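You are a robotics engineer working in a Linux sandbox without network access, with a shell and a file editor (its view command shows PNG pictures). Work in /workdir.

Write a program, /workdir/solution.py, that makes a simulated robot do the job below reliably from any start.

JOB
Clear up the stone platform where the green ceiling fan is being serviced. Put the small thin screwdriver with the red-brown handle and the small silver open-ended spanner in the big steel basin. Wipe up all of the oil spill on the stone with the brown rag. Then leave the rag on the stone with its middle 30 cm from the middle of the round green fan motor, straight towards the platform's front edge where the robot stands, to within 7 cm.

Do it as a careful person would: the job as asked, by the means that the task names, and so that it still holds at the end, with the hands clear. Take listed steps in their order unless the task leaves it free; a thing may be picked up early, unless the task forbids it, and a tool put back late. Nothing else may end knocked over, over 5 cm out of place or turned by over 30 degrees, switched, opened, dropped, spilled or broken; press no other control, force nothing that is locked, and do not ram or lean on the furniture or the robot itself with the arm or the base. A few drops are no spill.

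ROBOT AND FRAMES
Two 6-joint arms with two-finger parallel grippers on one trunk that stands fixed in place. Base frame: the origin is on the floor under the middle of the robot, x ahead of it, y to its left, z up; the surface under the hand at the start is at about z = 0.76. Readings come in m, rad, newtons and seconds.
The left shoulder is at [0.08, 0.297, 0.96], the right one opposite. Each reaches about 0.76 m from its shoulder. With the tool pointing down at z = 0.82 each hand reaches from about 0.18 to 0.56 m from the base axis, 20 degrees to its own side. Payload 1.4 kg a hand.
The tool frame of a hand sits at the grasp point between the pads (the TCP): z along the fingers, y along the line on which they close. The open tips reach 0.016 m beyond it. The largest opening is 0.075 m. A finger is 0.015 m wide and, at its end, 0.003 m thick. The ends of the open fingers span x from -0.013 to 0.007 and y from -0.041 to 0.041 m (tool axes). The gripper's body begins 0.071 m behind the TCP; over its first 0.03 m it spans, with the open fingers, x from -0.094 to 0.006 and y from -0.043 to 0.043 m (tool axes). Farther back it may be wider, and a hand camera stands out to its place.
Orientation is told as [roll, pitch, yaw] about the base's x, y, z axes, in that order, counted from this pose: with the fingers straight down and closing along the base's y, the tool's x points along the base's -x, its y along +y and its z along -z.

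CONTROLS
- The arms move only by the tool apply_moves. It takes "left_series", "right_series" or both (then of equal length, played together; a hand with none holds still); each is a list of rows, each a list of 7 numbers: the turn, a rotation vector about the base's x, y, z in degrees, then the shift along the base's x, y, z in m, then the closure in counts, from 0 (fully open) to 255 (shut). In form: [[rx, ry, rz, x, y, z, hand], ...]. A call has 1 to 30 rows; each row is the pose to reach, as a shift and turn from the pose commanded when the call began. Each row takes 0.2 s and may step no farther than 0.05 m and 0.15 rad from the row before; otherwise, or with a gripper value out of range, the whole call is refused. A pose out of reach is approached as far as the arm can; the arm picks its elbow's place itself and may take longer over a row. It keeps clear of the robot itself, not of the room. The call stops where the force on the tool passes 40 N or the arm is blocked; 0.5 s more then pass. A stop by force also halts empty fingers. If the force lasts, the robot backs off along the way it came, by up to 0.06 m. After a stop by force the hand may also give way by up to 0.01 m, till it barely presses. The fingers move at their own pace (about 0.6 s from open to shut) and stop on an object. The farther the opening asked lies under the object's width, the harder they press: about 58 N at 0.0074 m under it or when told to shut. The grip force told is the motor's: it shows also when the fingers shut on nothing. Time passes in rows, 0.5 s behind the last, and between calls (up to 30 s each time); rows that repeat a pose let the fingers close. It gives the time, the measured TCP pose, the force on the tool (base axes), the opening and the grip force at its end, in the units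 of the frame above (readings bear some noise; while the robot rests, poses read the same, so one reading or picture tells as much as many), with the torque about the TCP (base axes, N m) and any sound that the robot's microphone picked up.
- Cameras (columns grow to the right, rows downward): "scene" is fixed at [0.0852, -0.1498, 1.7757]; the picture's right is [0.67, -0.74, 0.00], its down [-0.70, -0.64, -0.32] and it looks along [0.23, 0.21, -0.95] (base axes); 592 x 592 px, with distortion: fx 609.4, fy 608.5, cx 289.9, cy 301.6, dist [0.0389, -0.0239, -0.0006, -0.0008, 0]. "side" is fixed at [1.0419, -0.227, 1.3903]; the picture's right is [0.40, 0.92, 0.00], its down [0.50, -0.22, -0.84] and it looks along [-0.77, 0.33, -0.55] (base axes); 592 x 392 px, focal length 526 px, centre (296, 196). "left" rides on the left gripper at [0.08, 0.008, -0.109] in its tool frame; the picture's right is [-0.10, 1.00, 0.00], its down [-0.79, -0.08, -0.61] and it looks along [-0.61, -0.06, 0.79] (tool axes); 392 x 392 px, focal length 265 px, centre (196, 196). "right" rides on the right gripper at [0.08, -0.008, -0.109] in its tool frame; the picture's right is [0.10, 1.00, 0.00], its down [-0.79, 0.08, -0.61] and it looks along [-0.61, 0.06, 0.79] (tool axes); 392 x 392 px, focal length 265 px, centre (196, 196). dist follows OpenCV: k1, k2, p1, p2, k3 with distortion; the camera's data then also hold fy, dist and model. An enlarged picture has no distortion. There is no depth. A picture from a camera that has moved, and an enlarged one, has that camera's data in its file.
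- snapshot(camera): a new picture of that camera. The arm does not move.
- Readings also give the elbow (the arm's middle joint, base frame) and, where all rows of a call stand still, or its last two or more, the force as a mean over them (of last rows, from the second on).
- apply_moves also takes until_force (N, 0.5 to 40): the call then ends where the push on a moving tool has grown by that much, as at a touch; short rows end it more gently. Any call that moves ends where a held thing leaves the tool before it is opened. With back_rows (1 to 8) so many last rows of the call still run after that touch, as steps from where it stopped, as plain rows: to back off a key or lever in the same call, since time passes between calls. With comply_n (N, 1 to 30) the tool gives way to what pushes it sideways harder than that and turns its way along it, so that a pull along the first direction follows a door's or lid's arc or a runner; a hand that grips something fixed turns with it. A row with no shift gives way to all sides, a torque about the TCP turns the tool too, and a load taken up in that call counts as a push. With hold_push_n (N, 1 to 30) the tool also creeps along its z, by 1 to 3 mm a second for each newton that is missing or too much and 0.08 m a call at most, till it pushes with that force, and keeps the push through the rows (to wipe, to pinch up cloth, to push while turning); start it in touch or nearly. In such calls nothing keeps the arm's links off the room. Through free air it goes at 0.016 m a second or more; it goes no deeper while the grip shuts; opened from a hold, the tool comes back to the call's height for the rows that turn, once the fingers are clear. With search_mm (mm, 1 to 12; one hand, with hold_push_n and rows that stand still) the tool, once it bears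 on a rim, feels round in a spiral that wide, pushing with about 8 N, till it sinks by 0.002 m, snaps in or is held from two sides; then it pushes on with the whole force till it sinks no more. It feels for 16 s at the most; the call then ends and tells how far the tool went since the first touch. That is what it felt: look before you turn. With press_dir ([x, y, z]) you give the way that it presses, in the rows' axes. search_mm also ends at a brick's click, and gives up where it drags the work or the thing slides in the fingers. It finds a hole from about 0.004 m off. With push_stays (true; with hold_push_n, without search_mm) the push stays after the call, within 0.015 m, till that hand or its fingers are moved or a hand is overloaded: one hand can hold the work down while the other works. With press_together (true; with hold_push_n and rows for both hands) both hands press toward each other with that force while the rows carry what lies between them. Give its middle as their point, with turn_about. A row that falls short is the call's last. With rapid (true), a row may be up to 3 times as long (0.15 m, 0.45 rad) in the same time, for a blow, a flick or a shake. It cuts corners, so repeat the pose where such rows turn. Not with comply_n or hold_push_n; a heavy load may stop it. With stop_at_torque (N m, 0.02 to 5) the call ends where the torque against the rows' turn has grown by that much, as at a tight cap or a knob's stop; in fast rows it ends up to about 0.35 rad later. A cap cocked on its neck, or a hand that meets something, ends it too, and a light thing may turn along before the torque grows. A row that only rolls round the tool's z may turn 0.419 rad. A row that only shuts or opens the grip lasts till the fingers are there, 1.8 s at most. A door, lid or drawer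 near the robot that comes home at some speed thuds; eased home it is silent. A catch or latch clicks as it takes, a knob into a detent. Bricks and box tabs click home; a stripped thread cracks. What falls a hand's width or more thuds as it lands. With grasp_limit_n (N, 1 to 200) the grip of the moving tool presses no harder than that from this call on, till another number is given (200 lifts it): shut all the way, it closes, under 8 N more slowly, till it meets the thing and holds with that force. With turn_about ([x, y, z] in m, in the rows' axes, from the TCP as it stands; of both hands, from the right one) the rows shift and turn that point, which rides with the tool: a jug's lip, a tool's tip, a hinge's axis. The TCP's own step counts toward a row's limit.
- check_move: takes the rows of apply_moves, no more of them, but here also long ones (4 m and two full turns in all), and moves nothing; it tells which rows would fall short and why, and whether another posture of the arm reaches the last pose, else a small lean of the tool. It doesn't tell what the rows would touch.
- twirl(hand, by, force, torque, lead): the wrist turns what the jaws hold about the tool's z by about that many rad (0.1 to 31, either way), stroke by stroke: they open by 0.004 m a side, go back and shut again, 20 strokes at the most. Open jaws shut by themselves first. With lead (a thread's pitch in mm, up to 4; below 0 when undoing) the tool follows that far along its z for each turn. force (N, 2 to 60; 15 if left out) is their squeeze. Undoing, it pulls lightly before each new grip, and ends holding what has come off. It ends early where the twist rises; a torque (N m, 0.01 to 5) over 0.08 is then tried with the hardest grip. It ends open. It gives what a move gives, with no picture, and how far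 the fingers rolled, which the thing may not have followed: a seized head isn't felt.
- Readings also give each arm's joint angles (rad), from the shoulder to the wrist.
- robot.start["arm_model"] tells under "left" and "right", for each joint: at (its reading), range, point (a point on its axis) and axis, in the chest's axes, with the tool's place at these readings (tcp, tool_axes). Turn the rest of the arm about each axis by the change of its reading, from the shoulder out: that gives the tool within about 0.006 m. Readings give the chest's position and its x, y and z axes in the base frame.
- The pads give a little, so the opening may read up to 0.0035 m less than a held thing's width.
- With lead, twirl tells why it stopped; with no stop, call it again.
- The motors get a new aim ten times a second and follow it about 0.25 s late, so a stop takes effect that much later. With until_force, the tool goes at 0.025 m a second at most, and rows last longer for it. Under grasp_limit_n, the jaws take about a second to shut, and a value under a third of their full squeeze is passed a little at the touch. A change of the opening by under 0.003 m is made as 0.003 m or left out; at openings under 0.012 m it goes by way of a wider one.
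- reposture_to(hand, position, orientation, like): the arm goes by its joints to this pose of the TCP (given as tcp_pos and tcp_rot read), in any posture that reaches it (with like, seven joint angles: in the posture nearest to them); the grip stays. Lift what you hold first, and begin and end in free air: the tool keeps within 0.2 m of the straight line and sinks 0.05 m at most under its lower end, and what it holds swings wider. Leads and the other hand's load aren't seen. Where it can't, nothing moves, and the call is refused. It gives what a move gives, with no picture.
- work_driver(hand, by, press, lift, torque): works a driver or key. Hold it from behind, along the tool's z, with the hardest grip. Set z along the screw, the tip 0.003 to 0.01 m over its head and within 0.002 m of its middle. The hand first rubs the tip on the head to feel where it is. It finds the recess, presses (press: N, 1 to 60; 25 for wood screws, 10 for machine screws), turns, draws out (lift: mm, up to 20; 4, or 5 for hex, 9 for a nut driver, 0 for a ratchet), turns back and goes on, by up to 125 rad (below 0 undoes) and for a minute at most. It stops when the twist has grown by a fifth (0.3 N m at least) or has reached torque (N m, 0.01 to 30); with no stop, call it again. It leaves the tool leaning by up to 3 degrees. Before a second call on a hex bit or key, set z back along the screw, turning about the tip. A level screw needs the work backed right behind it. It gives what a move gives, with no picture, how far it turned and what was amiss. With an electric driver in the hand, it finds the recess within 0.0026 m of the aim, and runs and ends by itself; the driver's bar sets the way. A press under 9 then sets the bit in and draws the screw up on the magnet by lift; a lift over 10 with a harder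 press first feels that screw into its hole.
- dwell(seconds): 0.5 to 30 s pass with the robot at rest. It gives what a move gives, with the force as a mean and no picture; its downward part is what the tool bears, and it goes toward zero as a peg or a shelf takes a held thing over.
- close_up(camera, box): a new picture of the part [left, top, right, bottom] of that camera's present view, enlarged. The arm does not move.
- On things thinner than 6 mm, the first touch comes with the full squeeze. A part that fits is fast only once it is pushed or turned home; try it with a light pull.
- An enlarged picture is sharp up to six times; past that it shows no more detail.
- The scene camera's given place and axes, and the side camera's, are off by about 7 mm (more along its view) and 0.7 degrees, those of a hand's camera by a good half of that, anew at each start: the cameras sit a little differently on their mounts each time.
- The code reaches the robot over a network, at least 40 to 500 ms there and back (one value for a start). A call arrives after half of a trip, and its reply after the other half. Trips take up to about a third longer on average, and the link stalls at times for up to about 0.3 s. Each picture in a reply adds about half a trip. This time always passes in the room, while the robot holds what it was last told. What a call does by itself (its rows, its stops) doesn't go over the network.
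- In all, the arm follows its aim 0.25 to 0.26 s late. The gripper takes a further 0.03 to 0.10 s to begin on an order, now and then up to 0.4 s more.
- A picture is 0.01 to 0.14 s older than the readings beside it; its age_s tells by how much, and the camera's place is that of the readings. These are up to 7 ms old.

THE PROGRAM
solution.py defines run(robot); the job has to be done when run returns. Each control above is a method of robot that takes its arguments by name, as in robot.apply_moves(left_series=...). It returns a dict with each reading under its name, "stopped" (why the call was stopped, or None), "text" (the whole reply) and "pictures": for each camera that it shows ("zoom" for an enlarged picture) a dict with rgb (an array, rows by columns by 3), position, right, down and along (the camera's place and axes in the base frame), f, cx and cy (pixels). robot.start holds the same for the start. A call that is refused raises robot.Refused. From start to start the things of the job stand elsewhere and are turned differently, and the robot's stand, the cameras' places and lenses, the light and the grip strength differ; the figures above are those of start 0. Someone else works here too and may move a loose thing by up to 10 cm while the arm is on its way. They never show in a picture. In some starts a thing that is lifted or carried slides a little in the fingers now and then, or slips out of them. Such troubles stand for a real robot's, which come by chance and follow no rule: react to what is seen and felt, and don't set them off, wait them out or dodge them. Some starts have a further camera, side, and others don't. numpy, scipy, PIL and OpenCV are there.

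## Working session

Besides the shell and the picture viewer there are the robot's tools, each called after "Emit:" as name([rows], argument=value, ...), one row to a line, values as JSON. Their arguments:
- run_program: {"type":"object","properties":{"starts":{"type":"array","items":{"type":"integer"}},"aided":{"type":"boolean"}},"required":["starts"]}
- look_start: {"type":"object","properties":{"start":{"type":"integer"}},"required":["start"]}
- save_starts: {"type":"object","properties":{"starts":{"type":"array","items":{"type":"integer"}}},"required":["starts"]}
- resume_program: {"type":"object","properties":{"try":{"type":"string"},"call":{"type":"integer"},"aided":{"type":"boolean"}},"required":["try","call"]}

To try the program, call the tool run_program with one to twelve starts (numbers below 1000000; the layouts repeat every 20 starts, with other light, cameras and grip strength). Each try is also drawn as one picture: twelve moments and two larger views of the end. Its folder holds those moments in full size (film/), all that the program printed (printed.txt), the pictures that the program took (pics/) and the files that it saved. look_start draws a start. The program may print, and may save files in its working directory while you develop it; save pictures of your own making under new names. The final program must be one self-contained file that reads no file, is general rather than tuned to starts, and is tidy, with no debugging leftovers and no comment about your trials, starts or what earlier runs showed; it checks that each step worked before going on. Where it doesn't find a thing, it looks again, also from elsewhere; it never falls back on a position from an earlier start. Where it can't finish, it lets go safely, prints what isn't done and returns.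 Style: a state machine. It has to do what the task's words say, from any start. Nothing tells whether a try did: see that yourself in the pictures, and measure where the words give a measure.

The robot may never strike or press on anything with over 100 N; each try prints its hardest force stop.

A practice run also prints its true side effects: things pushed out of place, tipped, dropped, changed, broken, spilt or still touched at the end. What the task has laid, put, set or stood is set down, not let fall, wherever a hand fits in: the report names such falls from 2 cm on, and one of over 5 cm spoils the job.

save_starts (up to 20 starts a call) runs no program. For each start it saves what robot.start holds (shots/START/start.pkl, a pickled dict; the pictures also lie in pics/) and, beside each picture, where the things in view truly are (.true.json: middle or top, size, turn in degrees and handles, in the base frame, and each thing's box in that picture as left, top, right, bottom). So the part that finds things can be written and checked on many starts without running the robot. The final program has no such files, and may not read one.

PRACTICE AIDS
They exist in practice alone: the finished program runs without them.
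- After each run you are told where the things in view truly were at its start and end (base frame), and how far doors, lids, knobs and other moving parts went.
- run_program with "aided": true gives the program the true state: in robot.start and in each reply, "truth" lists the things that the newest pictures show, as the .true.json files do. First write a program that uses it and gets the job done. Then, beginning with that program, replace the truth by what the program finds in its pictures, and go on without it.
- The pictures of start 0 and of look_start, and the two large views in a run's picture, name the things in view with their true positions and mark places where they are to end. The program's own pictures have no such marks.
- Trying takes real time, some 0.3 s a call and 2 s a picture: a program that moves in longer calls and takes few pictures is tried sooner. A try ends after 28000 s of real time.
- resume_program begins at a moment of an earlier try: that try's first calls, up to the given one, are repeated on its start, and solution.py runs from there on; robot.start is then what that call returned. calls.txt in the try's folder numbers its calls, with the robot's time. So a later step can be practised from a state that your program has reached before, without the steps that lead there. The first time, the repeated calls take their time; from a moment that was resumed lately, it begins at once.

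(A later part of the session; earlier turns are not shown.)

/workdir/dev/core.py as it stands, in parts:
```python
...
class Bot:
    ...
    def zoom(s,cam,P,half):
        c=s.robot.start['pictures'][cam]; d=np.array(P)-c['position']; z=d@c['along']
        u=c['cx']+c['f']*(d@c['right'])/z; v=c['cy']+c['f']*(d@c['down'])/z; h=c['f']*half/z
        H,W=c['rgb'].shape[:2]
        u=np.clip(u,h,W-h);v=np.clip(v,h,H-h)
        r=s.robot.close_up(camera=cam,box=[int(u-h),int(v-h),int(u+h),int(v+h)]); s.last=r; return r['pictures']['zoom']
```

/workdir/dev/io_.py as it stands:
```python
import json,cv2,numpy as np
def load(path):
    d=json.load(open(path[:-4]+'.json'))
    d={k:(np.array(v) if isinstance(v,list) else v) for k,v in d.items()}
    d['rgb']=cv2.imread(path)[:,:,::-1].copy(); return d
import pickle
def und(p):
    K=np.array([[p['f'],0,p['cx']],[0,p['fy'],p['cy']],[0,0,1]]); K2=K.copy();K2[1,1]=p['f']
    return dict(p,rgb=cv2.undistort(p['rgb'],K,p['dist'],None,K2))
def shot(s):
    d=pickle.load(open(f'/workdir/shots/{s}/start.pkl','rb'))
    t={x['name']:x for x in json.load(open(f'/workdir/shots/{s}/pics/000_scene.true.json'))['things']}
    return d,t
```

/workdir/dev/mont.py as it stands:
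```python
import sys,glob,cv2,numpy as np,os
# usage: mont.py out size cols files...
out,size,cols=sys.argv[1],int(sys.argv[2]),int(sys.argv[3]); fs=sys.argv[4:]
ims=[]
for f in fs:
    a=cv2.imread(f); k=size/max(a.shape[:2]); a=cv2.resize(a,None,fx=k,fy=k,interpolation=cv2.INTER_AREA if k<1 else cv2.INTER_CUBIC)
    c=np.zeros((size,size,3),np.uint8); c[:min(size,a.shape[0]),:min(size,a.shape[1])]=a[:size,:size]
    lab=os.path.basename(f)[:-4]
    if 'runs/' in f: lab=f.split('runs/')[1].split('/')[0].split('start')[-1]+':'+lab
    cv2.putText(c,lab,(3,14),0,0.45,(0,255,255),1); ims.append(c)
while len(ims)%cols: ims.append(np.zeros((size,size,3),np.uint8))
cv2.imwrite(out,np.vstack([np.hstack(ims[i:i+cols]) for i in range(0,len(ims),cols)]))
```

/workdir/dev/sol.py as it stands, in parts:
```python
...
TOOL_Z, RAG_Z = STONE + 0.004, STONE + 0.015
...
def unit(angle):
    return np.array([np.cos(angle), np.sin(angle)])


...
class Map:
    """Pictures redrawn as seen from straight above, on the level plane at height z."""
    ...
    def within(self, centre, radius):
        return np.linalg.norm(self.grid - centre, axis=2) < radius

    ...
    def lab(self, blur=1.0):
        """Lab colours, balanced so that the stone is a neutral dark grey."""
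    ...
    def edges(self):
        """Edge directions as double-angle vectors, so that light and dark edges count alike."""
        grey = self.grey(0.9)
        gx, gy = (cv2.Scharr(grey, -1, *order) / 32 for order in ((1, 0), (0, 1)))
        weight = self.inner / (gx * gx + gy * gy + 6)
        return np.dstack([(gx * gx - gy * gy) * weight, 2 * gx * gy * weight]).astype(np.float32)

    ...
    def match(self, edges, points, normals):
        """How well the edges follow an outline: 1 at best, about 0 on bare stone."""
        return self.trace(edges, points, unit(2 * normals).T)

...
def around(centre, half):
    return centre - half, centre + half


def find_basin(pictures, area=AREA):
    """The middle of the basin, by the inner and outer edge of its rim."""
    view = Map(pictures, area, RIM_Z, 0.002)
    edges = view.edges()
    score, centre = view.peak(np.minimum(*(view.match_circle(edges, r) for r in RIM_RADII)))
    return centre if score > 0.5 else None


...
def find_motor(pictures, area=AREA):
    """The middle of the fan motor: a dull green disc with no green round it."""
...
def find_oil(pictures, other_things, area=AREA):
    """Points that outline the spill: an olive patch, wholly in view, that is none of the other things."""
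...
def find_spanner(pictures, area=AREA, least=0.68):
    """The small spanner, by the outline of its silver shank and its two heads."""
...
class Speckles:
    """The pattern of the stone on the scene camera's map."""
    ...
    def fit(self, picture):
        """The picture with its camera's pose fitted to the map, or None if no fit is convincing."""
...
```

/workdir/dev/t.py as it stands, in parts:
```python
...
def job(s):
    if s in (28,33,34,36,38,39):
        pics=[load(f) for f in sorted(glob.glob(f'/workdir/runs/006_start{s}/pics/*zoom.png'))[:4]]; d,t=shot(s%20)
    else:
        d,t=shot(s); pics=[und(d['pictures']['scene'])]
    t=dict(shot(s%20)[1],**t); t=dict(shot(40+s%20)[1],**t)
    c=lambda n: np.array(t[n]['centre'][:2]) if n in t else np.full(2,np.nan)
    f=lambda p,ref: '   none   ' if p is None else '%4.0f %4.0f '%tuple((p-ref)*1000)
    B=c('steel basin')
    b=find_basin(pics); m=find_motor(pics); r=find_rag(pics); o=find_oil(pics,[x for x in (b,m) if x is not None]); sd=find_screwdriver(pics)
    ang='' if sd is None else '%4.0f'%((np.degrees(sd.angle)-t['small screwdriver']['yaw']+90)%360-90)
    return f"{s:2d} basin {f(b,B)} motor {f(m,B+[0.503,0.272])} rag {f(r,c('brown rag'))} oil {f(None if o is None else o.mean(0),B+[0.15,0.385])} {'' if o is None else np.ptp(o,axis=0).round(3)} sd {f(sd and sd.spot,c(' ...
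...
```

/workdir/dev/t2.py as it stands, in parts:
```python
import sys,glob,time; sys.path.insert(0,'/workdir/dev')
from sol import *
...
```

Emit:
run_program(starts=[0,11,19])

```text
start 0: the program ran to its end; ended at 325 s after 144 calls; force stops 0; side effects: none; picture: runs/008_start0/film.png
truly, at the start (base frame, m): small spanner middle [0.414, 0.164, 0.762], turned -173.0 degrees; steel basin middle [0.29, -0.08, 0.797], turned -90.0 degrees; small screwdriver middle [0.354, 0.258, 0.765], turned 86.0 degrees; brown rag middle [0.617, 0.1, 0.774], its own corners [[0.55, 0.193, 0.761], [0.546, 0.043, 0.761], [0.664, 0.049, 0.761], [0.697, 0.115, 0.761]], 45% lying open; platform middle top [0.5, 0.3, 0.76], turned -90.0 degrees; pry bar middle [0.458, -0.237, 0.767], turned -162.0 degrees; red pliers handle middle [0.568, -0.203, 0.773], turned to -0.0 degrees (shut 0.0, open 32.0); red pliers middle [0.56, -0.18, 0.77], turned -179.0 degrees; blue pliers handle middle [0.586, -0.14, 0.766], turned to 0.0 degrees (shut 0.0, open 32.0); blue pliers middle [0.571, -0.128, 0.766], turned -159.0 degrees; wire connector middle [0.685, -0.155, 0.772], turned -90.0 degrees; old bearing middle [0.681, -0.125, 0.769], turned -90.0 degrees; hex nut middle [0.704, -0.167, 0.767], turned -65.0 degrees; centre punch middle [0.71, -0.135, 0.802], turned 104.0 degrees; plastic jar middle [0.715, -0.133, 0.85], turned -90.0 degrees; empty sack middle [0.695, -0.486, 0.775], its own corners [[0.521, -0.368, 0.763], [0.533, -0.616, 0.76], [0.852, -0.645, 0.761], [0.883, -0.388, 0.772]], 72% lying open
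truly, at the end (base frame, m): small spanner middle [0.287, -0.059, 0.766], turned 16.0 degrees; steel basin middle [0.29, -0.08, 0.797], turned -90.0 degrees; small screwdriver middle [0.3, -0.1, 0.769], turned -149.0 degrees; brown rag middle [0.497, 0.202, 0.775], its own corners [[0.396, 0.253, 0.762], [0.471, 0.121, 0.769], [0.494, 0.222, 0.761], [0.545, 0.238, 0.761]], 29% lying open; platform middle top [0.5, 0.3, 0.76], turned -90.0 degrees; steel parts dish middle [0.27, -0.67, 0.781], turned -90.0 degrees; grease tin middle [0.31, -0.83, 0.776], turned -90.0 degrees; pry bar middle [0.458, -0.237, 0.767], turned -162.0 degrees; dusting brush middle [0.19, -0.89, 0.768], turned 82.0 degrees
truly, parts that move: red pliers handle turns from 0 (shut) to 32 (open) degrees: -0 at the start, -0 to -0 on the way, -0 at the end; blue pliers handle turns from 0 (shut) to 32 (open) degrees: 0 at the start, 0 to 0 on the way, 0 at the end; green motor shaft turns from 0 (shut) to 360 (open) degrees: -0 at the start, -0 to -0 on the way, -0 at the end; parts case latch turns from 0 (shut) to 90 (open) degrees: -0 at the start, -0 to -0 on the way, -0 at the end; parts case lid turns from 0 (shut) to 115 (open) degrees: -0 at the start, -0 to -0 on the way, -0 at the end
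The job is done.

start 11: the program ran to its end; ended at 216 s after 117 calls; force stops 0; side effects: none; picture: runs/008_start11/film.png
truly, at the start (base frame, m): small spanner middle [0.524, 0.073, 0.762], turned 153.0 degrees; steel basin middle [0.39, -0.18, 0.797], turned -90.0 degrees; small screwdriver middle [0.403, 0.018, 0.765], turned -142.0 degrees; brown rag middle [0.717, -0.001, 0.774], its own corners [[0.65, 0.093, 0.761], [0.646, -0.058, 0.761], [0.764, -0.052, 0.761], [0.797, 0.015, 0.761]], 45% lying open; platform middle top [0.6, 0.2, 0.76], turned -90.0 degrees
truly, at the end (base frame, m): small spanner middle [0.376, -0.168, 0.766], turned 48.0 degrees; steel basin middle [0.388, -0.178, 0.797], turned -90.0 degrees; small screwdriver middle [0.391, -0.18, 0.769], turned -133.0 degrees; brown rag middle [0.583, 0.114, 0.776], its own corners [[0.589, 0.09, 0.779], [0.517, 0.092, 0.79], [0.628, 0.121, 0.761], [0.56, 0.156, 0.761]], 22% lying open; platform middle top [0.6, 0.2, 0.76], turned -90.0 degrees; steel parts dish middle [0.37, -0.77, 0.781], turned -90.0 degrees; pry bar middle [0.558, -0.338, 0.767], turned -162.0 degrees
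truly, parts that move: second middle drawer unit drawer slides from 0 (shut) to 455 (open) mm: 0 at the start, 0 to 0 on the way, 0 at the end; blue pliers handle turns from 0 (shut) to 32 (open) degrees: 0 at the start, 0 to 0 on the way, 0 at the end; red pliers handle turns from 0 (shut) to 32 (open) degrees: -0 at the start, -0 to -0 on the way, -0 at the end; third middle drawer unit drawer slides from 0 (shut) to 455 (open) mm: 0 at the start, 0 to 0 on the way, 0 at the end; parts case latch turns from 0 (shut) to 90 (open) degrees: -0 at the start, -0 to -0 on the way, -0 at the end; green motor shaft turns from 0 (shut) to 360 (open) degrees: -0 at the start, -0 to -0 on the way, -0 at the end; parts case lid turns from 0 (shut) to 115 (open) degrees: -0 at the start, -0 to -0 on the way, -0 at the end
The job is done.

start 19: the program ran to its end; ended at 223 s after 117 calls; force stops 0; side effects: none; picture: runs/008_start19/film.png
truly, at the start (base frame, m): small spanner middle [0.439, 0.149, 0.762], turned 166.0 degrees; steel basin middle [0.29, -0.08, 0.797], turned -90.0 degrees; small screwdriver middle [0.216, 0.143, 0.765], turned -128.0 degrees; brown rag middle [0.617, 0.1, 0.774], its own corners [[0.55, 0.193, 0.761], [0.546, 0.043, 0.761], [0.664, 0.049, 0.761], [0.697, 0.115, 0.761]], 45% lying open; platform middle top [0.5, 0.3, 0.76], turned -90.0 degrees; pry bar middle [0.458, -0.237, 0.767], turned -162.0 degrees; red pliers handle middle [0.568, -0.203, 0.773], turned to -0.0 degrees (shut 0.0, open 32.0); red pliers middle [0.56, -0.18, 0.77], turned -179.0 degrees; blue pliers handle middle [0.586, -0.14, 0.766], turned to 0.0 degrees (shut 0.0, open 32.0); blue pliers middle [0.571, -0.128, 0.766], turned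 -159.0 degrees; wire connector middle [0.685, -0.155, 0.772], turned -90.0 degrees; old bearing middle [0.681, -0.125, 0.769], turned -90.0 degrees; hex nut middle [0.704, -0.167, 0.767], turned -65.0 degrees; centre punch middle [0.71, -0.135, 0.802], turned 104.0 degrees; plastic jar middle [0.715, -0.133, 0.85], turned -90.0 degrees; empty sack middle [0.695, -0.486, 0.775], its own corners [[0.521, -0.368, 0.763], [0.533, -0.616, 0.76], [0.852, -0.645, 0.761], [0.883, -0.388, 0.772]], 72% lying open
truly, at the end (base frame, m): small spanner middle [0.265, -0.078, 0.766], turned 90.0 degrees; steel basin middle [0.29, -0.079, 0.797], turned -90.0 degrees; small screwdriver middle [0.293, -0.075, 0.769], turned 94.0 degrees; brown rag middle [0.494, 0.178, 0.773], its own corners [[0.398, 0.254, 0.761], [0.422, 0.105, 0.761], [0.52, 0.168, 0.767], [0.556, 0.218, 0.762]], 42% lying open; platform middle top [0.5, 0.3, 0.76], turned -90.0 degrees; steel parts dish middle [0.27, -0.67, 0.781], turned -90.0 degrees; grease tin middle [0.31, -0.83, 0.776], turned -90.0 degrees; pry bar middle [0.458, -0.237, 0.767], turned -162.0 degrees; dusting brush middle [0.19, -0.89, 0.768], turned 82.0 degrees
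truly, parts that move: red pliers handle turns from 0 (shut) to 32 (open) degrees: -0 at the start, -0 to -0 on the way, -0 at the end; blue pliers handle turns from 0 (shut) to 32 (open) degrees: 0 at the start, 0 to 0 on the way, 0 at the end; green motor shaft turns from 0 (shut) to 360 (open) degrees: -0 at the start, -0 to -0 on the way, -0 at the end
The job is done.
```

```bash
cd /workdir; cat runs/008_start0/log.txt | cut -c1-170
```

```text
    find_basin [0.294, -0.086]
6.3 cpu2 survey -> check_tools
    find_screwdriver Tool([0.36, 0.234],85)
6.3 cpu2 check_tools -> approach_tool
    plan_pick left St(c0 [0.36, 0.234] h85 t0 l0 a0.000)
    plan_stow left St(c7 [0.322, -0.095] h-150 t0 l8 a-0.020)
    plan_pick right St(c41 [0.359, 0.225] h85 t32 l0 a-0.009)
    plan_stow right St(c26 [0.286, -0.114] h75 t20 l0 a-0.029)
      look left shift [ 8. -2.  2.] twist [-1.6 -1.5 -2.1]
    find_screwdriver Tool([0.36, 0.234],86)
    plan_pick left St(c0 [0.36, 0.234] h86 t0 l0 a0.000)
    plan_stow left St(c8 [0.322, -0.095] h-150 t0 l8 a-0.020)
16.3 cpu3 approach_tool -> pick_tool
      look left shift [ 8. -2.  2.] twist [-1.7 -1.4 -2.1]
    find_screwdriver Tool([0.267, 0.238],86)
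20.3 cpu3 pick_tool -> approach_tool
    plan_pick left St(c0 [0.267, 0.238] h266 t0 l0 a0.000)
    plan_stow left St(c39 [0.31, -0.111] h-105 t12 l8 a0.020)
    plan_pick right St(c28 [0.267, 0.238] h86 t28 l0 a0.000)
    plan_stow right St(c23 [0.323, -0.092] h120 t16 l0 a-0.020)
      look left shift [  6. -15.  -1.] twist [-1.9 -0.1 -1.8]
    find_screwdriver Tool([0.268, 0.236],86)
    plan_pick left St(c0 [0.268, 0.236] h86 t0 l0 a0.000)
    plan_stow left St(c7 [0.322, -0.095] h-150 t0 l8 a-0.020)
33.1 cpu4 approach_tool -> approach_tool
    plan_pick left St(c0 [0.268, 0.236] h86 t0 l0 a0.000)
    plan_stow left St(c7 [0.322, -0.095] h-150 t0 l8 a-0.020)
    plan_pick right St(c28 [0.268, 0.236] h86 t28 l0 a0.000)
    plan_stow right St(c23 [0.323, -0.092] h120 t16 l0 a-0.020)
      look left shift [ 7. -2.  1.] twist [-1.5 -1.7 -2.2]
    find_screwdriver Tool([0.268, 0.238],86)
    plan_pick left St(c0 [0.268, 0.238] h86 t0 l0 a0.000)
    plan_stow left St(c8 [0.322, -0.095] h-150 t0 l8 a-0.020)
44.6 cpu5 approach_tool -> pick_tool
      look left shift [ 8. -2.  1.] twist [-1.6 -1.6 -1.9]
    find_screwdriver Tool([0.268, 0.238],86)
      press left tips [0.269, 0.236, 0.759] F [-0.7, 0.4, 4.1] w 0.0359
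      grip left tips [0.271, 0.236, 0.759] F [-1.6, 1.6, 2.4] w 0.02
      press left tips [0.271, 0.236, 0.759] F [-2.1, 0.9, 6.1] w 0.02
      grip left tips [0.272, 0.236, 0.759] F [-0.8, 1.2, 5.6] w 0.0086
62.2 cpu6 pick_tool -> stow_tool
    plan_stow left St(c8 [0.322, -0.095] h-150 t0 l8 a-0.020)
      look left shift [ -2. -11.  -3.] twist [-0.6  0.7 -2.2]
    find_basin_floor [0.292, -0.086]
      press left tips [0.325, -0.1, 0.764] F [-0.4, -0.4, 2.6] w 0.0086
      grip left tips [0.328, -0.106, 0.766] F [-0.3, -0.5, 3.0] w 0.0244
86.9 cpu6 stow_tool -> survey
    find_basin [0.294, -0.086]
93.2 cpu7 survey -> check_tools
    find_screwdriver Tool([0.324, -0.095],211)
    find_spanner Tool([0.422, 0.159],6)
93.2 cpu18 check_tools -> approach_tool
    plan_pick left St(c4 [0.422, 0.159] h6 t4 l0 a0.000)
    plan_stow left St(c33 [0.283, -0.067] h-150 t8 l0 a-0.000)
    plan_pick right St(c40 [0.422, 0.159] h6 t32 l0 a0.000)
    plan_stow right St(c65 [0.275, -0.075] h60 t8 l0 a-0.000)
      look left shift [12. -9.  1.] twist [-1.8 -0.9 -2.4]
    find_spanner Tool([0.423, 0.159],6)
    plan_pick left St(c4 [0.423, 0.159] h6 t4 l0 a0.000)
    plan_stow left St(c34 [0.288, -0.065] h-165 t8 l0 a-0.000)
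114.0 cpu20 approach_tool -> pick_tool
      look left shift [13. -7.  0.] twist [-1.9 -0.7 -2. ]
    find_spanner Tool([0.422, 0.159],6)
      press left tips [0.423, 0.16, 0.76] F [-0.9, 0.6, 5.4] w 0.0359
      grip left tips [0.424, 0.158, 0.76] F [0.0, -0.2, 5.0] w 0.02
      press left tips [0.424, 0.158, 0.76] F [-1.9, 0.3, 6.3] w 0.02
      grip left tips [0.424, 0.158, 0.76] F [0.0, -0.2, 6.5] w 0.0088
135.0 cpu22 pick_tool -> stow_tool
    plan_stow left St(c34 [0.288, -0.065] h-165 t8 l0 a-0.000)
      look left shift [ -4. -13.  -0.] twist [-0.6 -0.3 -2.2]
    find_basin_floor [0.294, -0.088]
      press left tips [0.29, -0.07, 0.77] F [1.4, -2.6, 4.5] w 0.0088
      grip left tips [0.29, -0.069, 0.767] F [-0.5, -0.1, 3.7] w 0.0239
154.7 cpu22 stow_tool -> survey
    find_basin [0.294, -0.086]
161.4 cpu24 survey -> check_tools
    find_screwdriver Tool([0.324, -0.095],210)
    find_spanner None
161.4 cpu36 check_tools -> check_oil
    find_motor [0.808, 0.188]
    find_oil <859 pts [0.428 0.254] [0.486 0.33 ]>
    find_rag [0.621, 0.097]
161.4 cpu37 check_oil -> grip_rag
      look left shift [ 12. -10.   3.] twist [-1.2 -0.8 -2.7]
    find_rag [0.624, 0.095]
    plan_rag left St(c14 [0.621, 0.097] h-20 t28 l0 a0.000)
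      look left shift [13. -8.  4.] twist [-0.7 -0.7 -2.7]
    plan_rag left St(c14 [0.621, 0.097] h-20 t28 l0 a0.000)
      press left tips [0.628, 0.093, 0.769] F [0.2, -0.6, 3.0] w 0.0749
      grip left tips [0.632, 0.091, 0.769] F [-2.1, 1.5, 3.5] w 0.0029
204.3 cpu38 grip_rag -> wipe
    plan_wipe left St(c2 [0.457, 0.292] h-1 t8 l0 a0.000)
      press left tips [0.459, 0.294, 0.765] F [-1.2, -0.9, 5.6] w 0.0029
      rub left tips [0.495, 0.352, 0.764] F [-9.6, -1.1, 8.7] w 0.0029
      rub left tips [0.446, 0.247, 0.765] F [-2.0, 4.5, 10.9] w 0.0029
      rub left tips [0.447, 0.26, 0.764] F [-4.9, -4.1, 10.1] w 0.0029
250.4 cpu39 wipe -> inspect
    find_residue []
253.1 cpu39 inspect -> lay_rag
    plan_rag left St(c2 [0.508, 0.188] h-14 t16 l0 a0.000)
      grip left tips [0.503, 0.19, 0.772] F [0.0, -0.2, -0.6] w 0.0746
263.9 cpu39 lay_rag -> survey
    find_basin [0.294, -0.086]
267.7 cpu41 survey -> check_tools
    find_screwdriver Tool([0.324, -0.095],210)
    find_spanner None
267.7 cpu53 check_tools -> check_oil
    find_motor [0.808, 0.188]
    find_rag [0.486, 0.166]
267.7 cpu53 check_oil -> check_rag
267.7 cpu53 check_rag -> grip_rag
      look left shift [ 13. -11.   0.] twist [-1.9 -0.8 -2.2]
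    find_rag [0.491, 0.169]
    plan_rag left St(c2 [0.486, 0.166] h-17 t16 l0 a0.000)
      look left shift [ 12. -11.   2.] twist [-1.4 -0.7 -2.6]
    plan_rag left St(c2 [0.486, 0.166] h-17 t16 l0 a0.000)
      press left tips [0.488, 0.166, 0.765] F [-1.3, 0.9, 4.8] w 0.0746
      grip left tips [0.491, 0.163, 0.765] F [-1.7, 0.0, 5.1] w 0.007
309.5 cpu55 grip_rag -> lay_rag
    plan_rag left St(c2 [0.508, 0.188] h-14 t16 l0 a0.000)
      grip left tips [0.503, 0.19, 0.768] F [0.0, -0.1, 0.0] w 0.0749
318.8 cpu55 lay_rag -> survey
    find_basin [0.294, -0.086]
322.5 cpu57 survey -> check_tools
    find_screwdriver Tool([0.324, -0.095],211)
    find_spanner Tool([0.292, -0.065],18)
322.5 cpu69 check_tools -> check_oil
    find_motor [0.808, 0.188]
    find_rag [0.502, 0.192]
322.5 cpu69 check_oil -> check_rag
322.5 cpu69 check_rag -> finish
322.5 cpu69 finish -> None
```

View /workdir/runs/008_start0/film.png

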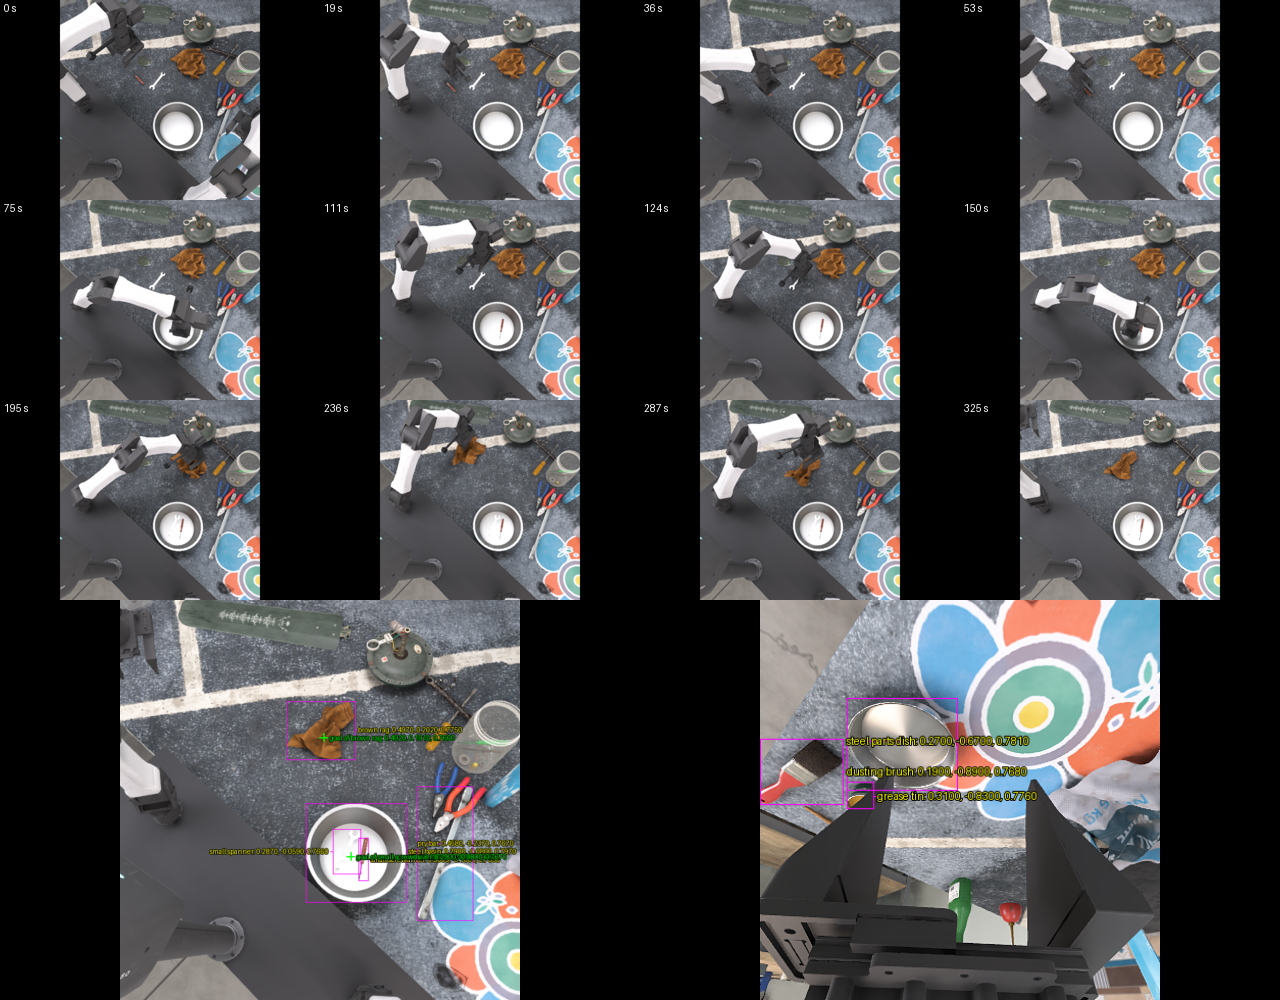

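```bash
cd /workdir; cat > dev/oil.py <<'E'
# before / inspection / end maps of the oil's place, and a contrast-stretched olive index
import sys,glob,os; sys.path.insert(0,'/workdir/dev')
from sol import *
from io_ import load
cols=[]
for d in sys.argv[1:]:
    Zs=[load(f) for f in sorted(glob.glob(d+'/pics/*zoom.png'))]
    f0=Zs[0]['f']; mos=[z for z in Zs if abs(z['f']-f0)<1]; ins=[z for z in Zs if abs(z['f']-f0)>=1]
    first=mos[:4]; b=find_basin(first); m=find_motor(first)
    sp=find_oil(first,[x for x in (b,m) if x is not None]); c=sp.mean(0) if sp is not None else b+[.16,.38]
    A=around(c,0.1); ims=[]
    for P in (first,ins[-1:],mos[-4:]):
        v=Map(P,A,pixel=0.001); ims.append(v.rgb[:200,:200,::-1].copy())
        if P is not first and len(P)==1:
            L,a,bb=v.lab(1.5); ims.append(cv2.cvtColor(np.clip(100+20*np.minimum(bb,-2*a),0,255).astype('u1'),cv2.COLOR_GRAY2BGR)[:200,:200])
    while len(ims)<4: ims.append(np.zeros((200,200,3),'u1'))
    cv2.putText(ims[0],d.split('start')[-1]+f' n={len(ins)}',(3,14),0,0.5,(0,255,255),1)
    cols.append(np.vstack(ims))
cv2.imwrite('/workdir/dev/v.png',np.hstack(cols))
E
python3 dev/oil.py runs/008_start{0,11,19}; python3 -c "
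import cv2; a=cv2.imread('dev/v.png'); cv2.imwrite('dev/v.png',cv2.resize(a,None,fx=1.3,fy=1.3))"; for s in 11 19; do grep -vE "plan_(pick|stow) |find_basin " runs/008_start$s/log.txt | cut -c1-150 | grep -vE "survey ->|check_tools ->" ; echo; done
```

```text
    find_screwdriver Tool([0.401, 0.033],218)
      look right shift [-12.  15.  -3.] twist [ 2.1 -0.2 -1.1]
    find_screwdriver Tool([0.402, 0.034],218)
16.2 cpu4 approach_tool -> pick_tool
      look right shift [-12.  14.  -5.] twist [ 2.1 -0.4 -1.2]
    find_screwdriver Tool([0.338, 0.087],220)
21.3 cpu4 pick_tool -> approach_tool
      look right shift [-15.  17.  -3.] twist [ 2.   0.2 -1. ]
    find_screwdriver Tool([0.338, 0.087],219)
27.9 cpu5 approach_tool -> pick_tool
      look right shift [-14.  15.  -4.] twist [ 2.1  0.  -1.1]
    find_screwdriver Tool([0.339, 0.087],219)
      press right tips [0.342, 0.091, 0.761] F [0.0, 1.1, 3.9] w 0.0359
      grip right tips [0.343, 0.092, 0.761] F [1.0, 0.9, 3.6] w 0.0203
      press right tips [0.342, 0.092, 0.761] F [1.6, 2.7, 5.9] w 0.0203
      grip right tips [0.343, 0.093, 0.761] F [2.8, 2.1, 6.3] w 0.0084
44.6 cpu5 pick_tool -> stow_tool
      look right shift [-10.  14.   0.] twist [ 2.1 -1.4 -1. ]
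    find_basin_floor [0.376, -0.174]
      press right tips [0.392, -0.156, 0.765] F [0.4, 0.3, 5.2] w 0.0084
      grip right tips [0.394, -0.157, 0.765] F [-3.2, -1.4, 3.4] w 0.0243
57.7 cpu6 stow_tool -> survey
    find_screwdriver Tool([0.385, -0.162],225)
    find_spanner Tool([0.507, 0.075],153)
      look left shift [-18.   5.  -2.] twist [1.5 1.5 0.8]
    find_spanner Tool([0.507, 0.075],153)
79.2 cpu19 approach_tool -> pick_tool
      look left shift [-18.   4.  -2.] twist [1.5 1.6 0.6]
    find_spanner None
      press left tips [0.512, 0.074, 0.762] F [-0.5, 0.4, 5.0] w 0.0359
      grip left tips [0.512, 0.073, 0.762] F [-0.5, -0.6, 5.0] w 0.0203
      press left tips [0.512, 0.073, 0.762] F [0.5, 0.4, 6.3] w 0.0203
      grip left tips [0.514, 0.073, 0.762] F [3.1, -2.3, 5.7] w 0.0089
98.6 cpu21 pick_tool -> stow_tool
      no fit
      look left shift [-18.   4.  -2.] twist [1.5 1.6 0.6]
    find_basin_floor [0.364, -0.192]
      press left tips [0.35, -0.181, 0.776] F [-1.5, 2.2, 2.7] w 0.0089
      grip left tips [0.35, -0.181, 0.777] F [-0.1, 0.6, 0.0] w 0.024
115.3 cpu21 stow_tool -> survey
    find_screwdriver Tool([0.387, -0.164],227)
    find_spanner None
    find_motor [0.878, 0.098]
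    find_oil <863 pts [0.5   0.164] [0.56  0.238]>
    find_rag [0.695, 0.005]
121.7 cpu31 check_oil -> grip_rag
      look left shift [-17.   4.  -5.] twist [1.2 2.  1. ]
    find_rag [0.698, 0.006]
    plan_rag left St(c60 [0.655, 0.024] h-25 t44 l0 a-0.045)
      look left shift [-18.   3.  -7.] twist [1.1 2.  0.8]
    plan_rag left St(c60 [0.65, 0.026] h-25 t44 l0 a-0.050)
      press left tips [0.658, 0.024, 0.77] F [-5.1, 2.5, 3.8] w 0.0751
      grip left tips [0.66, 0.023, 0.77] F [2.0, -1.2, 2.7] w 0.0038
156.7 cpu32 grip_rag -> wipe
    plan_wipe left St(c10 [0.53, 0.201] h-12 t20 l0 a0.000)
      press left tips [0.535, 0.202, 0.765] F [0.8, -1.0, 2.8] w 0.0038
      rub left tips [0.537, 0.254, 0.764] F [5.7, -1.3, 6.6] w 0.0038
      rub left tips [0.464, 0.155, 0.763] F [-1.9, 5.9, 11.8] w 0.0038
      rub left tips [0.489, 0.172, 0.761] F [-7.5, -0.5, 12.1] w 0.0038
197.8 cpu33 wipe -> inspect
    find_residue []
200.3 cpu33 inspect -> lay_rag
    plan_rag left St(c10 [0.578, 0.098] h-21 t24 l0 a0.000)
      grip left tips [0.576, 0.099, 0.773] F [1.5, -0.6, 0.6] w 0.0748
210.7 cpu33 lay_rag -> survey
    find_screwdriver Tool([0.387, -0.164],227)
    find_spanner None
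    find_motor [0.878, 0.098]
    find_rag [0.562, 0.115]
215.3 cpu47 check_oil -> check_rag
215.3 cpu47 check_rag -> finish
215.3 cpu47 finish -> None

    find_screwdriver Tool([0.208, 0.149],233)
      look left shift [-21. -10.  -1.] twist [ 0.3 -3.9 -2.2]
    find_screwdriver Tool([0.208, 0.149],233)
13.0 cpu3 approach_tool -> pick_tool
      look left shift [-20. -10.  -2.] twist [ 0.1 -4.1 -2.1]
    find_screwdriver Tool([0.208, 0.149],233)
      press left tips [0.214, 0.157, 0.763] F [-1.0, 2.5, 6.7] w 0.0361
      grip left tips [0.213, 0.157, 0.763] F [-1.5, 1.9, 6.1] w 0.0202
      press left tips [0.213, 0.157, 0.763] F [-1.4, 3.2, 7.1] w 0.0202
      grip left tips [0.213, 0.156, 0.763] F [-0.7, 3.7, 7.3] w 0.009
26.1 cpu3 pick_tool -> stow_tool
      look left shift [-17. -22.   5.] twist [-1.6 -2.9 -1.5]
    find_basin_floor [0.272, -0.098]
      press left tips [0.271, -0.12, 0.772] F [-0.6, -2.3, 4.7] w 0.0084
      grip left tips [0.269, -0.118, 0.77] F [-1.6, -0.8, 5.3] w 0.0244
42.9 cpu4 stow_tool -> survey
    find_screwdriver Tool([0.259, -0.109],93)
    find_spanner Tool([0.423, 0.14],165)
      look left shift [-17. -13.   4.] twist [ 0.3 -2.8 -2.1]
    find_spanner Tool([0.423, 0.14],165)
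64.8 cpu17 approach_tool -> pick_tool
      look left shift [-16. -12.   3.] twist [ 0.4 -2.8 -2. ]
    find_spanner None
      press left tips [0.424, 0.14, 0.763] F [-1.0, -0.6, 5.6] w 0.0358
      grip left tips [0.425, 0.141, 0.763] F [-1.5, 0.4, 4.9] w 0.0202
      press left tips [0.425, 0.141, 0.763] F [-2.7, 1.3, 6.1] w 0.0202
      grip left tips [0.426, 0.141, 0.763] F [-0.7, 0.0, 6.4] w 0.009
81.5 cpu19 pick_tool -> stow_tool
      look left shift [-20. -22.   7.] twist [-1.5 -2.5 -1.5]
    find_basin_floor [0.27, -0.092]
      press left tips [0.247, -0.092, 0.775] F [0.8, -1.0, 4.9] w 0.009
      grip left tips [0.248, -0.093, 0.772] F [-1.0, -0.2, 2.1] w 0.0241
95.5 cpu19 stow_tool -> survey
    find_screwdriver Tool([0.275, -0.108],95)
    find_spanner None
    find_motor None
    find_motor None
      look left shift [-19.  -8.   9.] twist [ 1.6 -2.6 -1. ]
    find_motor [0.786, 0.186]
      look left shift [-19.  -9.   9.] twist [ 1.8 -2.7 -1.2]
    find_motor [0.786, 0.186]
    find_oil <878 pts [0.4  0.25] [0.46  0.328]>
    find_rag [0.597, 0.094]
117.7 cpu31 check_oil -> grip_rag
      look left shift [-16.  -9.   5.] twist [ 0.9 -3.  -1.4]
    find_rag [0.602, 0.095]
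    plan_rag left St(c17 [0.592, 0.096] h-21 t28 l0 a-0.005)
      look left shift [-16. -10.   6.] twist [ 1.1 -2.9 -1.2]
    plan_rag left St(c17 [0.592, 0.096] h-21 t28 l0 a-0.005)
      press left tips [0.596, 0.097, 0.768] F [-0.9, -0.7, 3.5] w 0.075
      grip left tips [0.602, 0.095, 0.768] F [2.9, -0.9, 4.0] w 0.0034
139.0 cpu32 grip_rag -> wipe
    plan_wipe left St(c2 [0.43, 0.289] h-2 t8 l0 a0.000)
      press left tips [0.431, 0.29, 0.768] F [-4.3, 0.5, 6.0] w 0.0034
      rub left tips [0.466, 0.349, 0.768] F [-11.2, -0.5, 7.4] w 0.0022
      rub left tips [0.426, 0.25, 0.767] F [-2.6, 4.3, 10.2] w 0.0022
      rub left tips [0.426, 0.254, 0.767] F [-2.0, -2.0, 8.9] w 0.0022
181.0 cpu32 wipe -> inspect
    find_residue []
183.5 cpu32 inspect -> lay_rag
    plan_rag left St(c2 [0.486, 0.186] h-15 t16 l0 a0.000)
      grip left tips [0.483, 0.184, 0.772] F [-4.4, 1.1, 1.5] w 0.075
193.1 cpu32 lay_rag -> survey
    find_screwdriver Tool([0.275, -0.108],95)
    find_spanner None
    find_motor None
    find_motor None
      look left shift [-19.  -7.  10.] twist [ 1.7 -2.7 -0.9]
    find_motor [0.786, 0.186]
      look left shift [-19.  -9.   9.] twist [ 1.7 -2.7 -1.2]
    find_motor [0.786, 0.186]
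    find_rag [0.481, 0.174]
218.0 cpu48 check_oil -> check_rag
218.0 cpu48 check_rag -> finish
222.5 cpu48 finish -> None
```

View /workdir/dev/v.png

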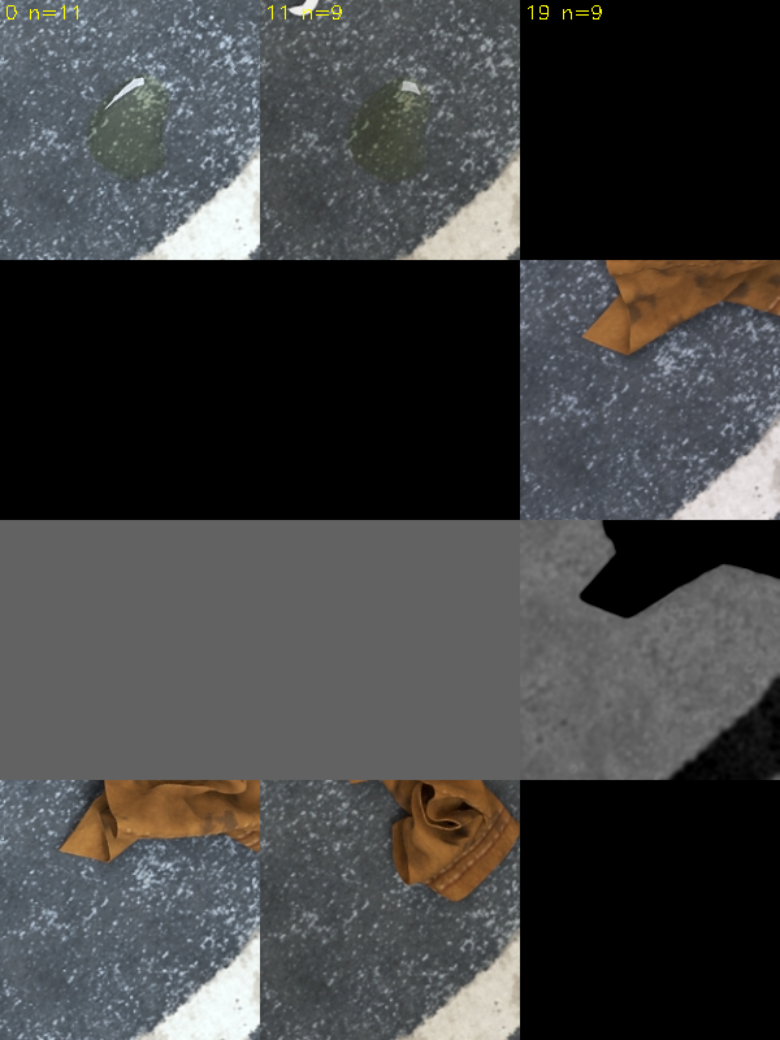

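```bash
cd /workdir; sed -i 's/f0=Zs\[0\].*/f0=Zs[0]["f"]; mos=[z for z in Zs if z["f"]<1.12*f0]; ins=[z for z in Zs if z["f"]>=1.12*f0]/' dev/oil.py; python3 - <<'E'
import sys,glob; sys.path.insert(0,'/workdir/dev')
from io_ import load
print([round(load(f)['f']) for f in sorted(glob.glob('/workdir/runs/008_start11/pics/*zoom.png'))])
E
F=$(ls runs/008_start11/pics/*.png runs/008_start19/pics/*.png | grep -E "left|right" | grep -v 000_); python3 dev/mont.py dev/v.png 220 7 $F
```

```text
[1268, 1265, 1267, 1265, 1268, 1265, 1267, 1265, 1268, 1265, 1267, 1265, 2646, 1268, 1265, 1267, 1265]
```

View /workdir/dev/v.png

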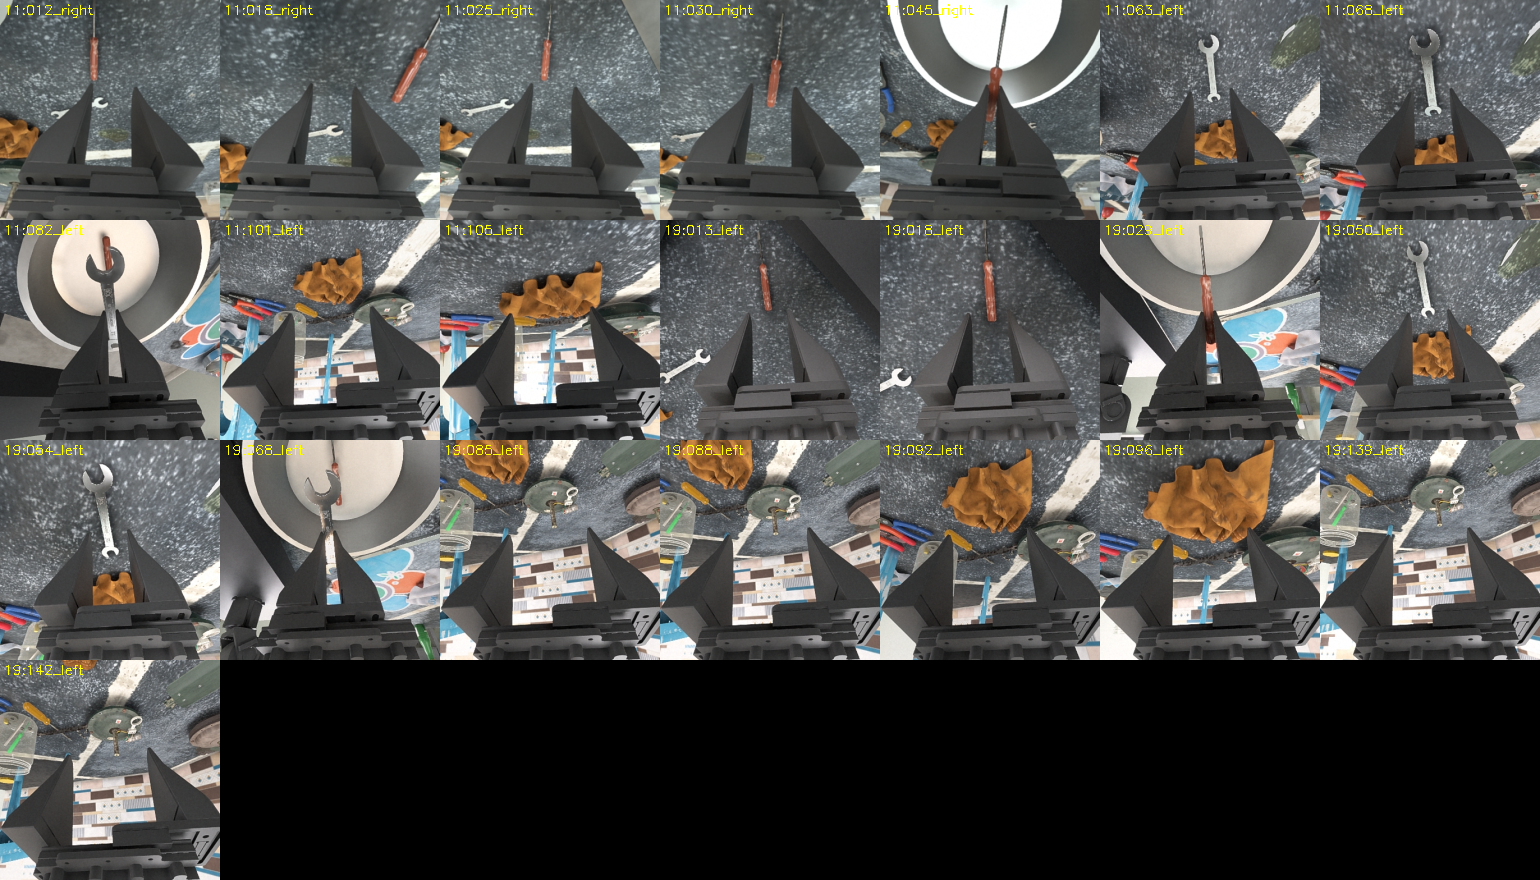

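```bash
cd /workdir; cat > dev/t.py <<'E'
import sys,glob,re,json; sys.path.insert(0,'/workdir/dev')
from sol import *
from io_ import *
import multiprocessing as mp
cv2.setNumThreads(1)
def scores(pictures,area):
    view = Map(pictures, area, TOOL_Z); edges = view.edges()
    light, a, b = view.lab(1.5)
    along = np.arange(-0.034, 0.0341, 0.0005); arc = np.radians(np.r_[np.arange(55, 150, 3), -np.arange(55, 150, 3)])
    S=[];H=[]
    for angle in np.radians(np.arange(0, 180, 3)):
        ahead, aside = unit(angle), unit(angle + np.pi / 2)
        shank = np.vstack([np.outer(along, ahead) + side * aside for side in (-0.0052, 0.0052)])
        head = 0.0497 * ahead + 0.013 * unit(angle + arc).T
        S.append(view.match(edges, shank, np.full(len(shank), angle + np.pi / 2))); H.append(view.match(edges, np.vstack([head, -head]), np.tile(angle + arc, 2)))
    S=np.array(S);H=np.array(H); out=''
    for name,M in (('min',np.minimum(S,H)),('mean',(S+H)/2)):
        M=M*(np.hypot(a,b)<14)
        i=np.unravel_index(M.argmax(),M.shape); p=view.grid[i[1:]]
        out+=f' {name} {M[i]:.2f} (s{S[i]:.2f} h{H[i]:.2f} L{light[i[1:]]:.0f}) {p.round(3)} 2nd {(M.max(0)*~view.within(p,0.07)).max():.2f}'
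    return out
def job(a):
    d,idx=a
    Zs=[load(f) for f in sorted(glob.glob(d+'/pics/*zoom.png'))]; sp=Speckles(Zs[:4]); t=find_spanner(Zs[:4],(np.array([.2,-.25]),np.array([.7,.45])))
    Hs=[f for f in sorted(glob.glob(d+'/pics/*.png')) if ('left' in f or 'right' in f) and '000_' not in f]
    o=[]
    for i in idx:
        p=load(Hs[i]); q=sp.fit(p) or p
        o.append(f'{d[-2:]} {Hs[i][-12:-4]} {t.spot.round(3)}'+scores([q],around(t.spot,0.18)))
    return '\n'.join(o)
J=[(f'/workdir/runs/006_start{s}',(7,8)) for s in (28,33,34,36,38)]+[('/workdir/runs/008_start11',(5,6)),('/workdir/runs/008_start19',(3,4))]
with mp.Pool() as P: print('\n'.join(P.map(job,J)))
E
python3 dev/t.py; python3 dev/oil.py runs/008_start{0,11,19}
```

```text
28 42_right [ 0.452 -0.129] min 0.88 (s0.93 h0.88 L47) [ 0.452 -0.13 ] 2nd 0.47 mean 0.90 (s0.93 h0.88 L47) [ 0.452 -0.13 ] 2nd 0.63
28 44_right [ 0.452 -0.129] min 0.87 (s0.89 h0.87 L41) [ 0.452 -0.129] 2nd 0.43 mean 0.88 (s0.89 h0.87 L41) [ 0.452 -0.129] 2nd 0.60
33 045_left [0.548 0.101] min 0.82 (s0.98 h0.82 L96) [0.547 0.1  ] 2nd 0.36 mean 0.90 (s0.98 h0.82 L96) [0.547 0.1  ] 2nd 0.41
33 047_left [0.548 0.101] min 0.73 (s0.92 h0.73 L99) [0.547 0.1  ] 2nd 0.37 mean 0.83 (s0.92 h0.73 L99) [0.547 0.1  ] 2nd 0.43
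34 45_right [ 0.514 -0.055] min 0.92 (s0.99 h0.92 L85) [ 0.514 -0.055] 2nd 0.41 mean 0.96 (s0.99 h0.92 L85) [ 0.514 -0.055] 2nd 0.45
34 47_right [ 0.514 -0.055] min 0.87 (s0.99 h0.87 L86) [ 0.514 -0.054] 2nd 0.35 mean 0.93 (s0.99 h0.87 L86) [ 0.514 -0.054] 2nd 0.46
36 043_left [0.557 0.086] min 0.90 (s0.98 h0.90 L85) [0.557 0.087] 2nd 0.40 mean 0.94 (s0.98 h0.90 L85) [0.557 0.087] 2nd 0.40
36 045_left [0.557 0.086] min 0.90 (s0.98 h0.90 L88) [0.557 0.087] 2nd 0.42 mean 0.94 (s0.98 h0.90 L88) [0.557 0.087] 2nd 0.47
38 45_right [ 0.565 -0.045] min 0.95 (s0.99 h0.95 L75) [ 0.565 -0.045] 2nd 0.39 mean 0.97 (s0.99 h0.95 L75) [ 0.565 -0.045] 2nd 0.44
38 47_right [ 0.565 -0.045] min 0.94 (s0.99 h0.94 L80) [ 0.565 -0.044] 2nd 0.50 mean 0.97 (s0.99 h0.94 L80) [ 0.565 -0.044] 2nd 0.51
11 063_left [0.507 0.075] min 0.90 (s0.99 h0.90 L76) [0.507 0.075] 2nd 0.39 mean 0.94 (s0.99 h0.90 L76) [0.507 0.075] 2nd 0.41
11 068_left [0.507 0.075] min 0.64 (s0.97 h0.64 L77) [0.508 0.075] 2nd 0.39 mean 0.80 (s0.97 h0.64 L77) [0.508 0.075] 2nd 0.45
19 050_left [0.423 0.14 ] min 0.71 (s0.91 h0.71 L71) [0.423 0.14 ] 2nd 0.39 mean 0.81 (s0.91 h0.71 L71) [0.423 0.14 ] 2nd 0.42
19 054_left [0.423 0.14 ] min 0.56 (s0.89 h0.56 L74) [0.423 0.139] 2nd 0.41 mean 0.72 (s0.89 h0.56 L74) [0.423 0.139] 2nd 0.44
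```

View /workdir/dev/v.png

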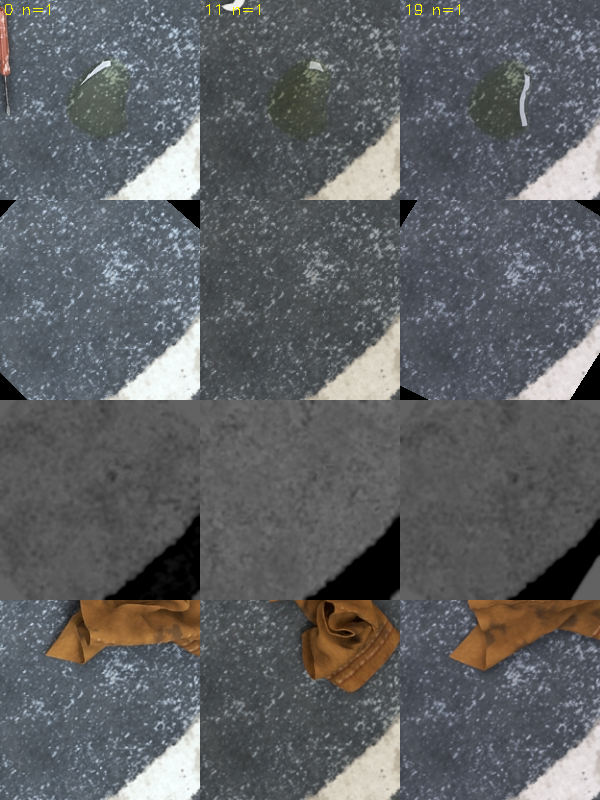

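```bash
cd /workdir; cat > dev/t.py <<'E'
import sys,glob,re,json; sys.path.insert(0,'/workdir/dev')
from sol import *
from io_ import *
ims=[]
for d,i in (('006_start34',8),('006_start33',8),('008_start11',6),('008_start19',3),('008_start19',4)):
    d='/workdir/runs/'+d
    Zs=[load(f) for f in sorted(glob.glob(d+'/pics/*zoom.png'))]; sp=Speckles(Zs[:4]); t=find_spanner(Zs[:4],(np.array([.35,-.15]),np.array([.65,.25])))
    Hs=[f for f in sorted(glob.glob(d+'/pics/*.png')) if ('left' in f or 'right' in f) and '000_' not in f]
    q=sp.fit(load(Hs[i])); t=find_spanner([q],around(t.spot,0.09),0.4)
    v=Map([q],around(t.spot,0.08),TOOL_Z,0.0002)
    M=cv2.getRotationMatrix2D((400,400),np.degrees(t.angle),1); im=cv2.warpAffine(v.rgb[:,:,::-1].copy(),M,(800,800))[300:500].copy()
    arc = np.radians(np.r_[np.arange(55, 150, 6), -np.arange(55, 150, 6)])
    for s in (-1,1):
        for p in s*(np.array([0.0497,0])+0.013*unit(arc).T): cv2.circle(im,(int(400+p[0]/0.0002),int(100+p[1]/0.0002)),1,(0,0,255),-1)
    ims.append(im)
cv2.imwrite('/workdir/dev/v.png',np.vstack(ims))
E
python3 dev/t.py
```

```text
(no output)
```

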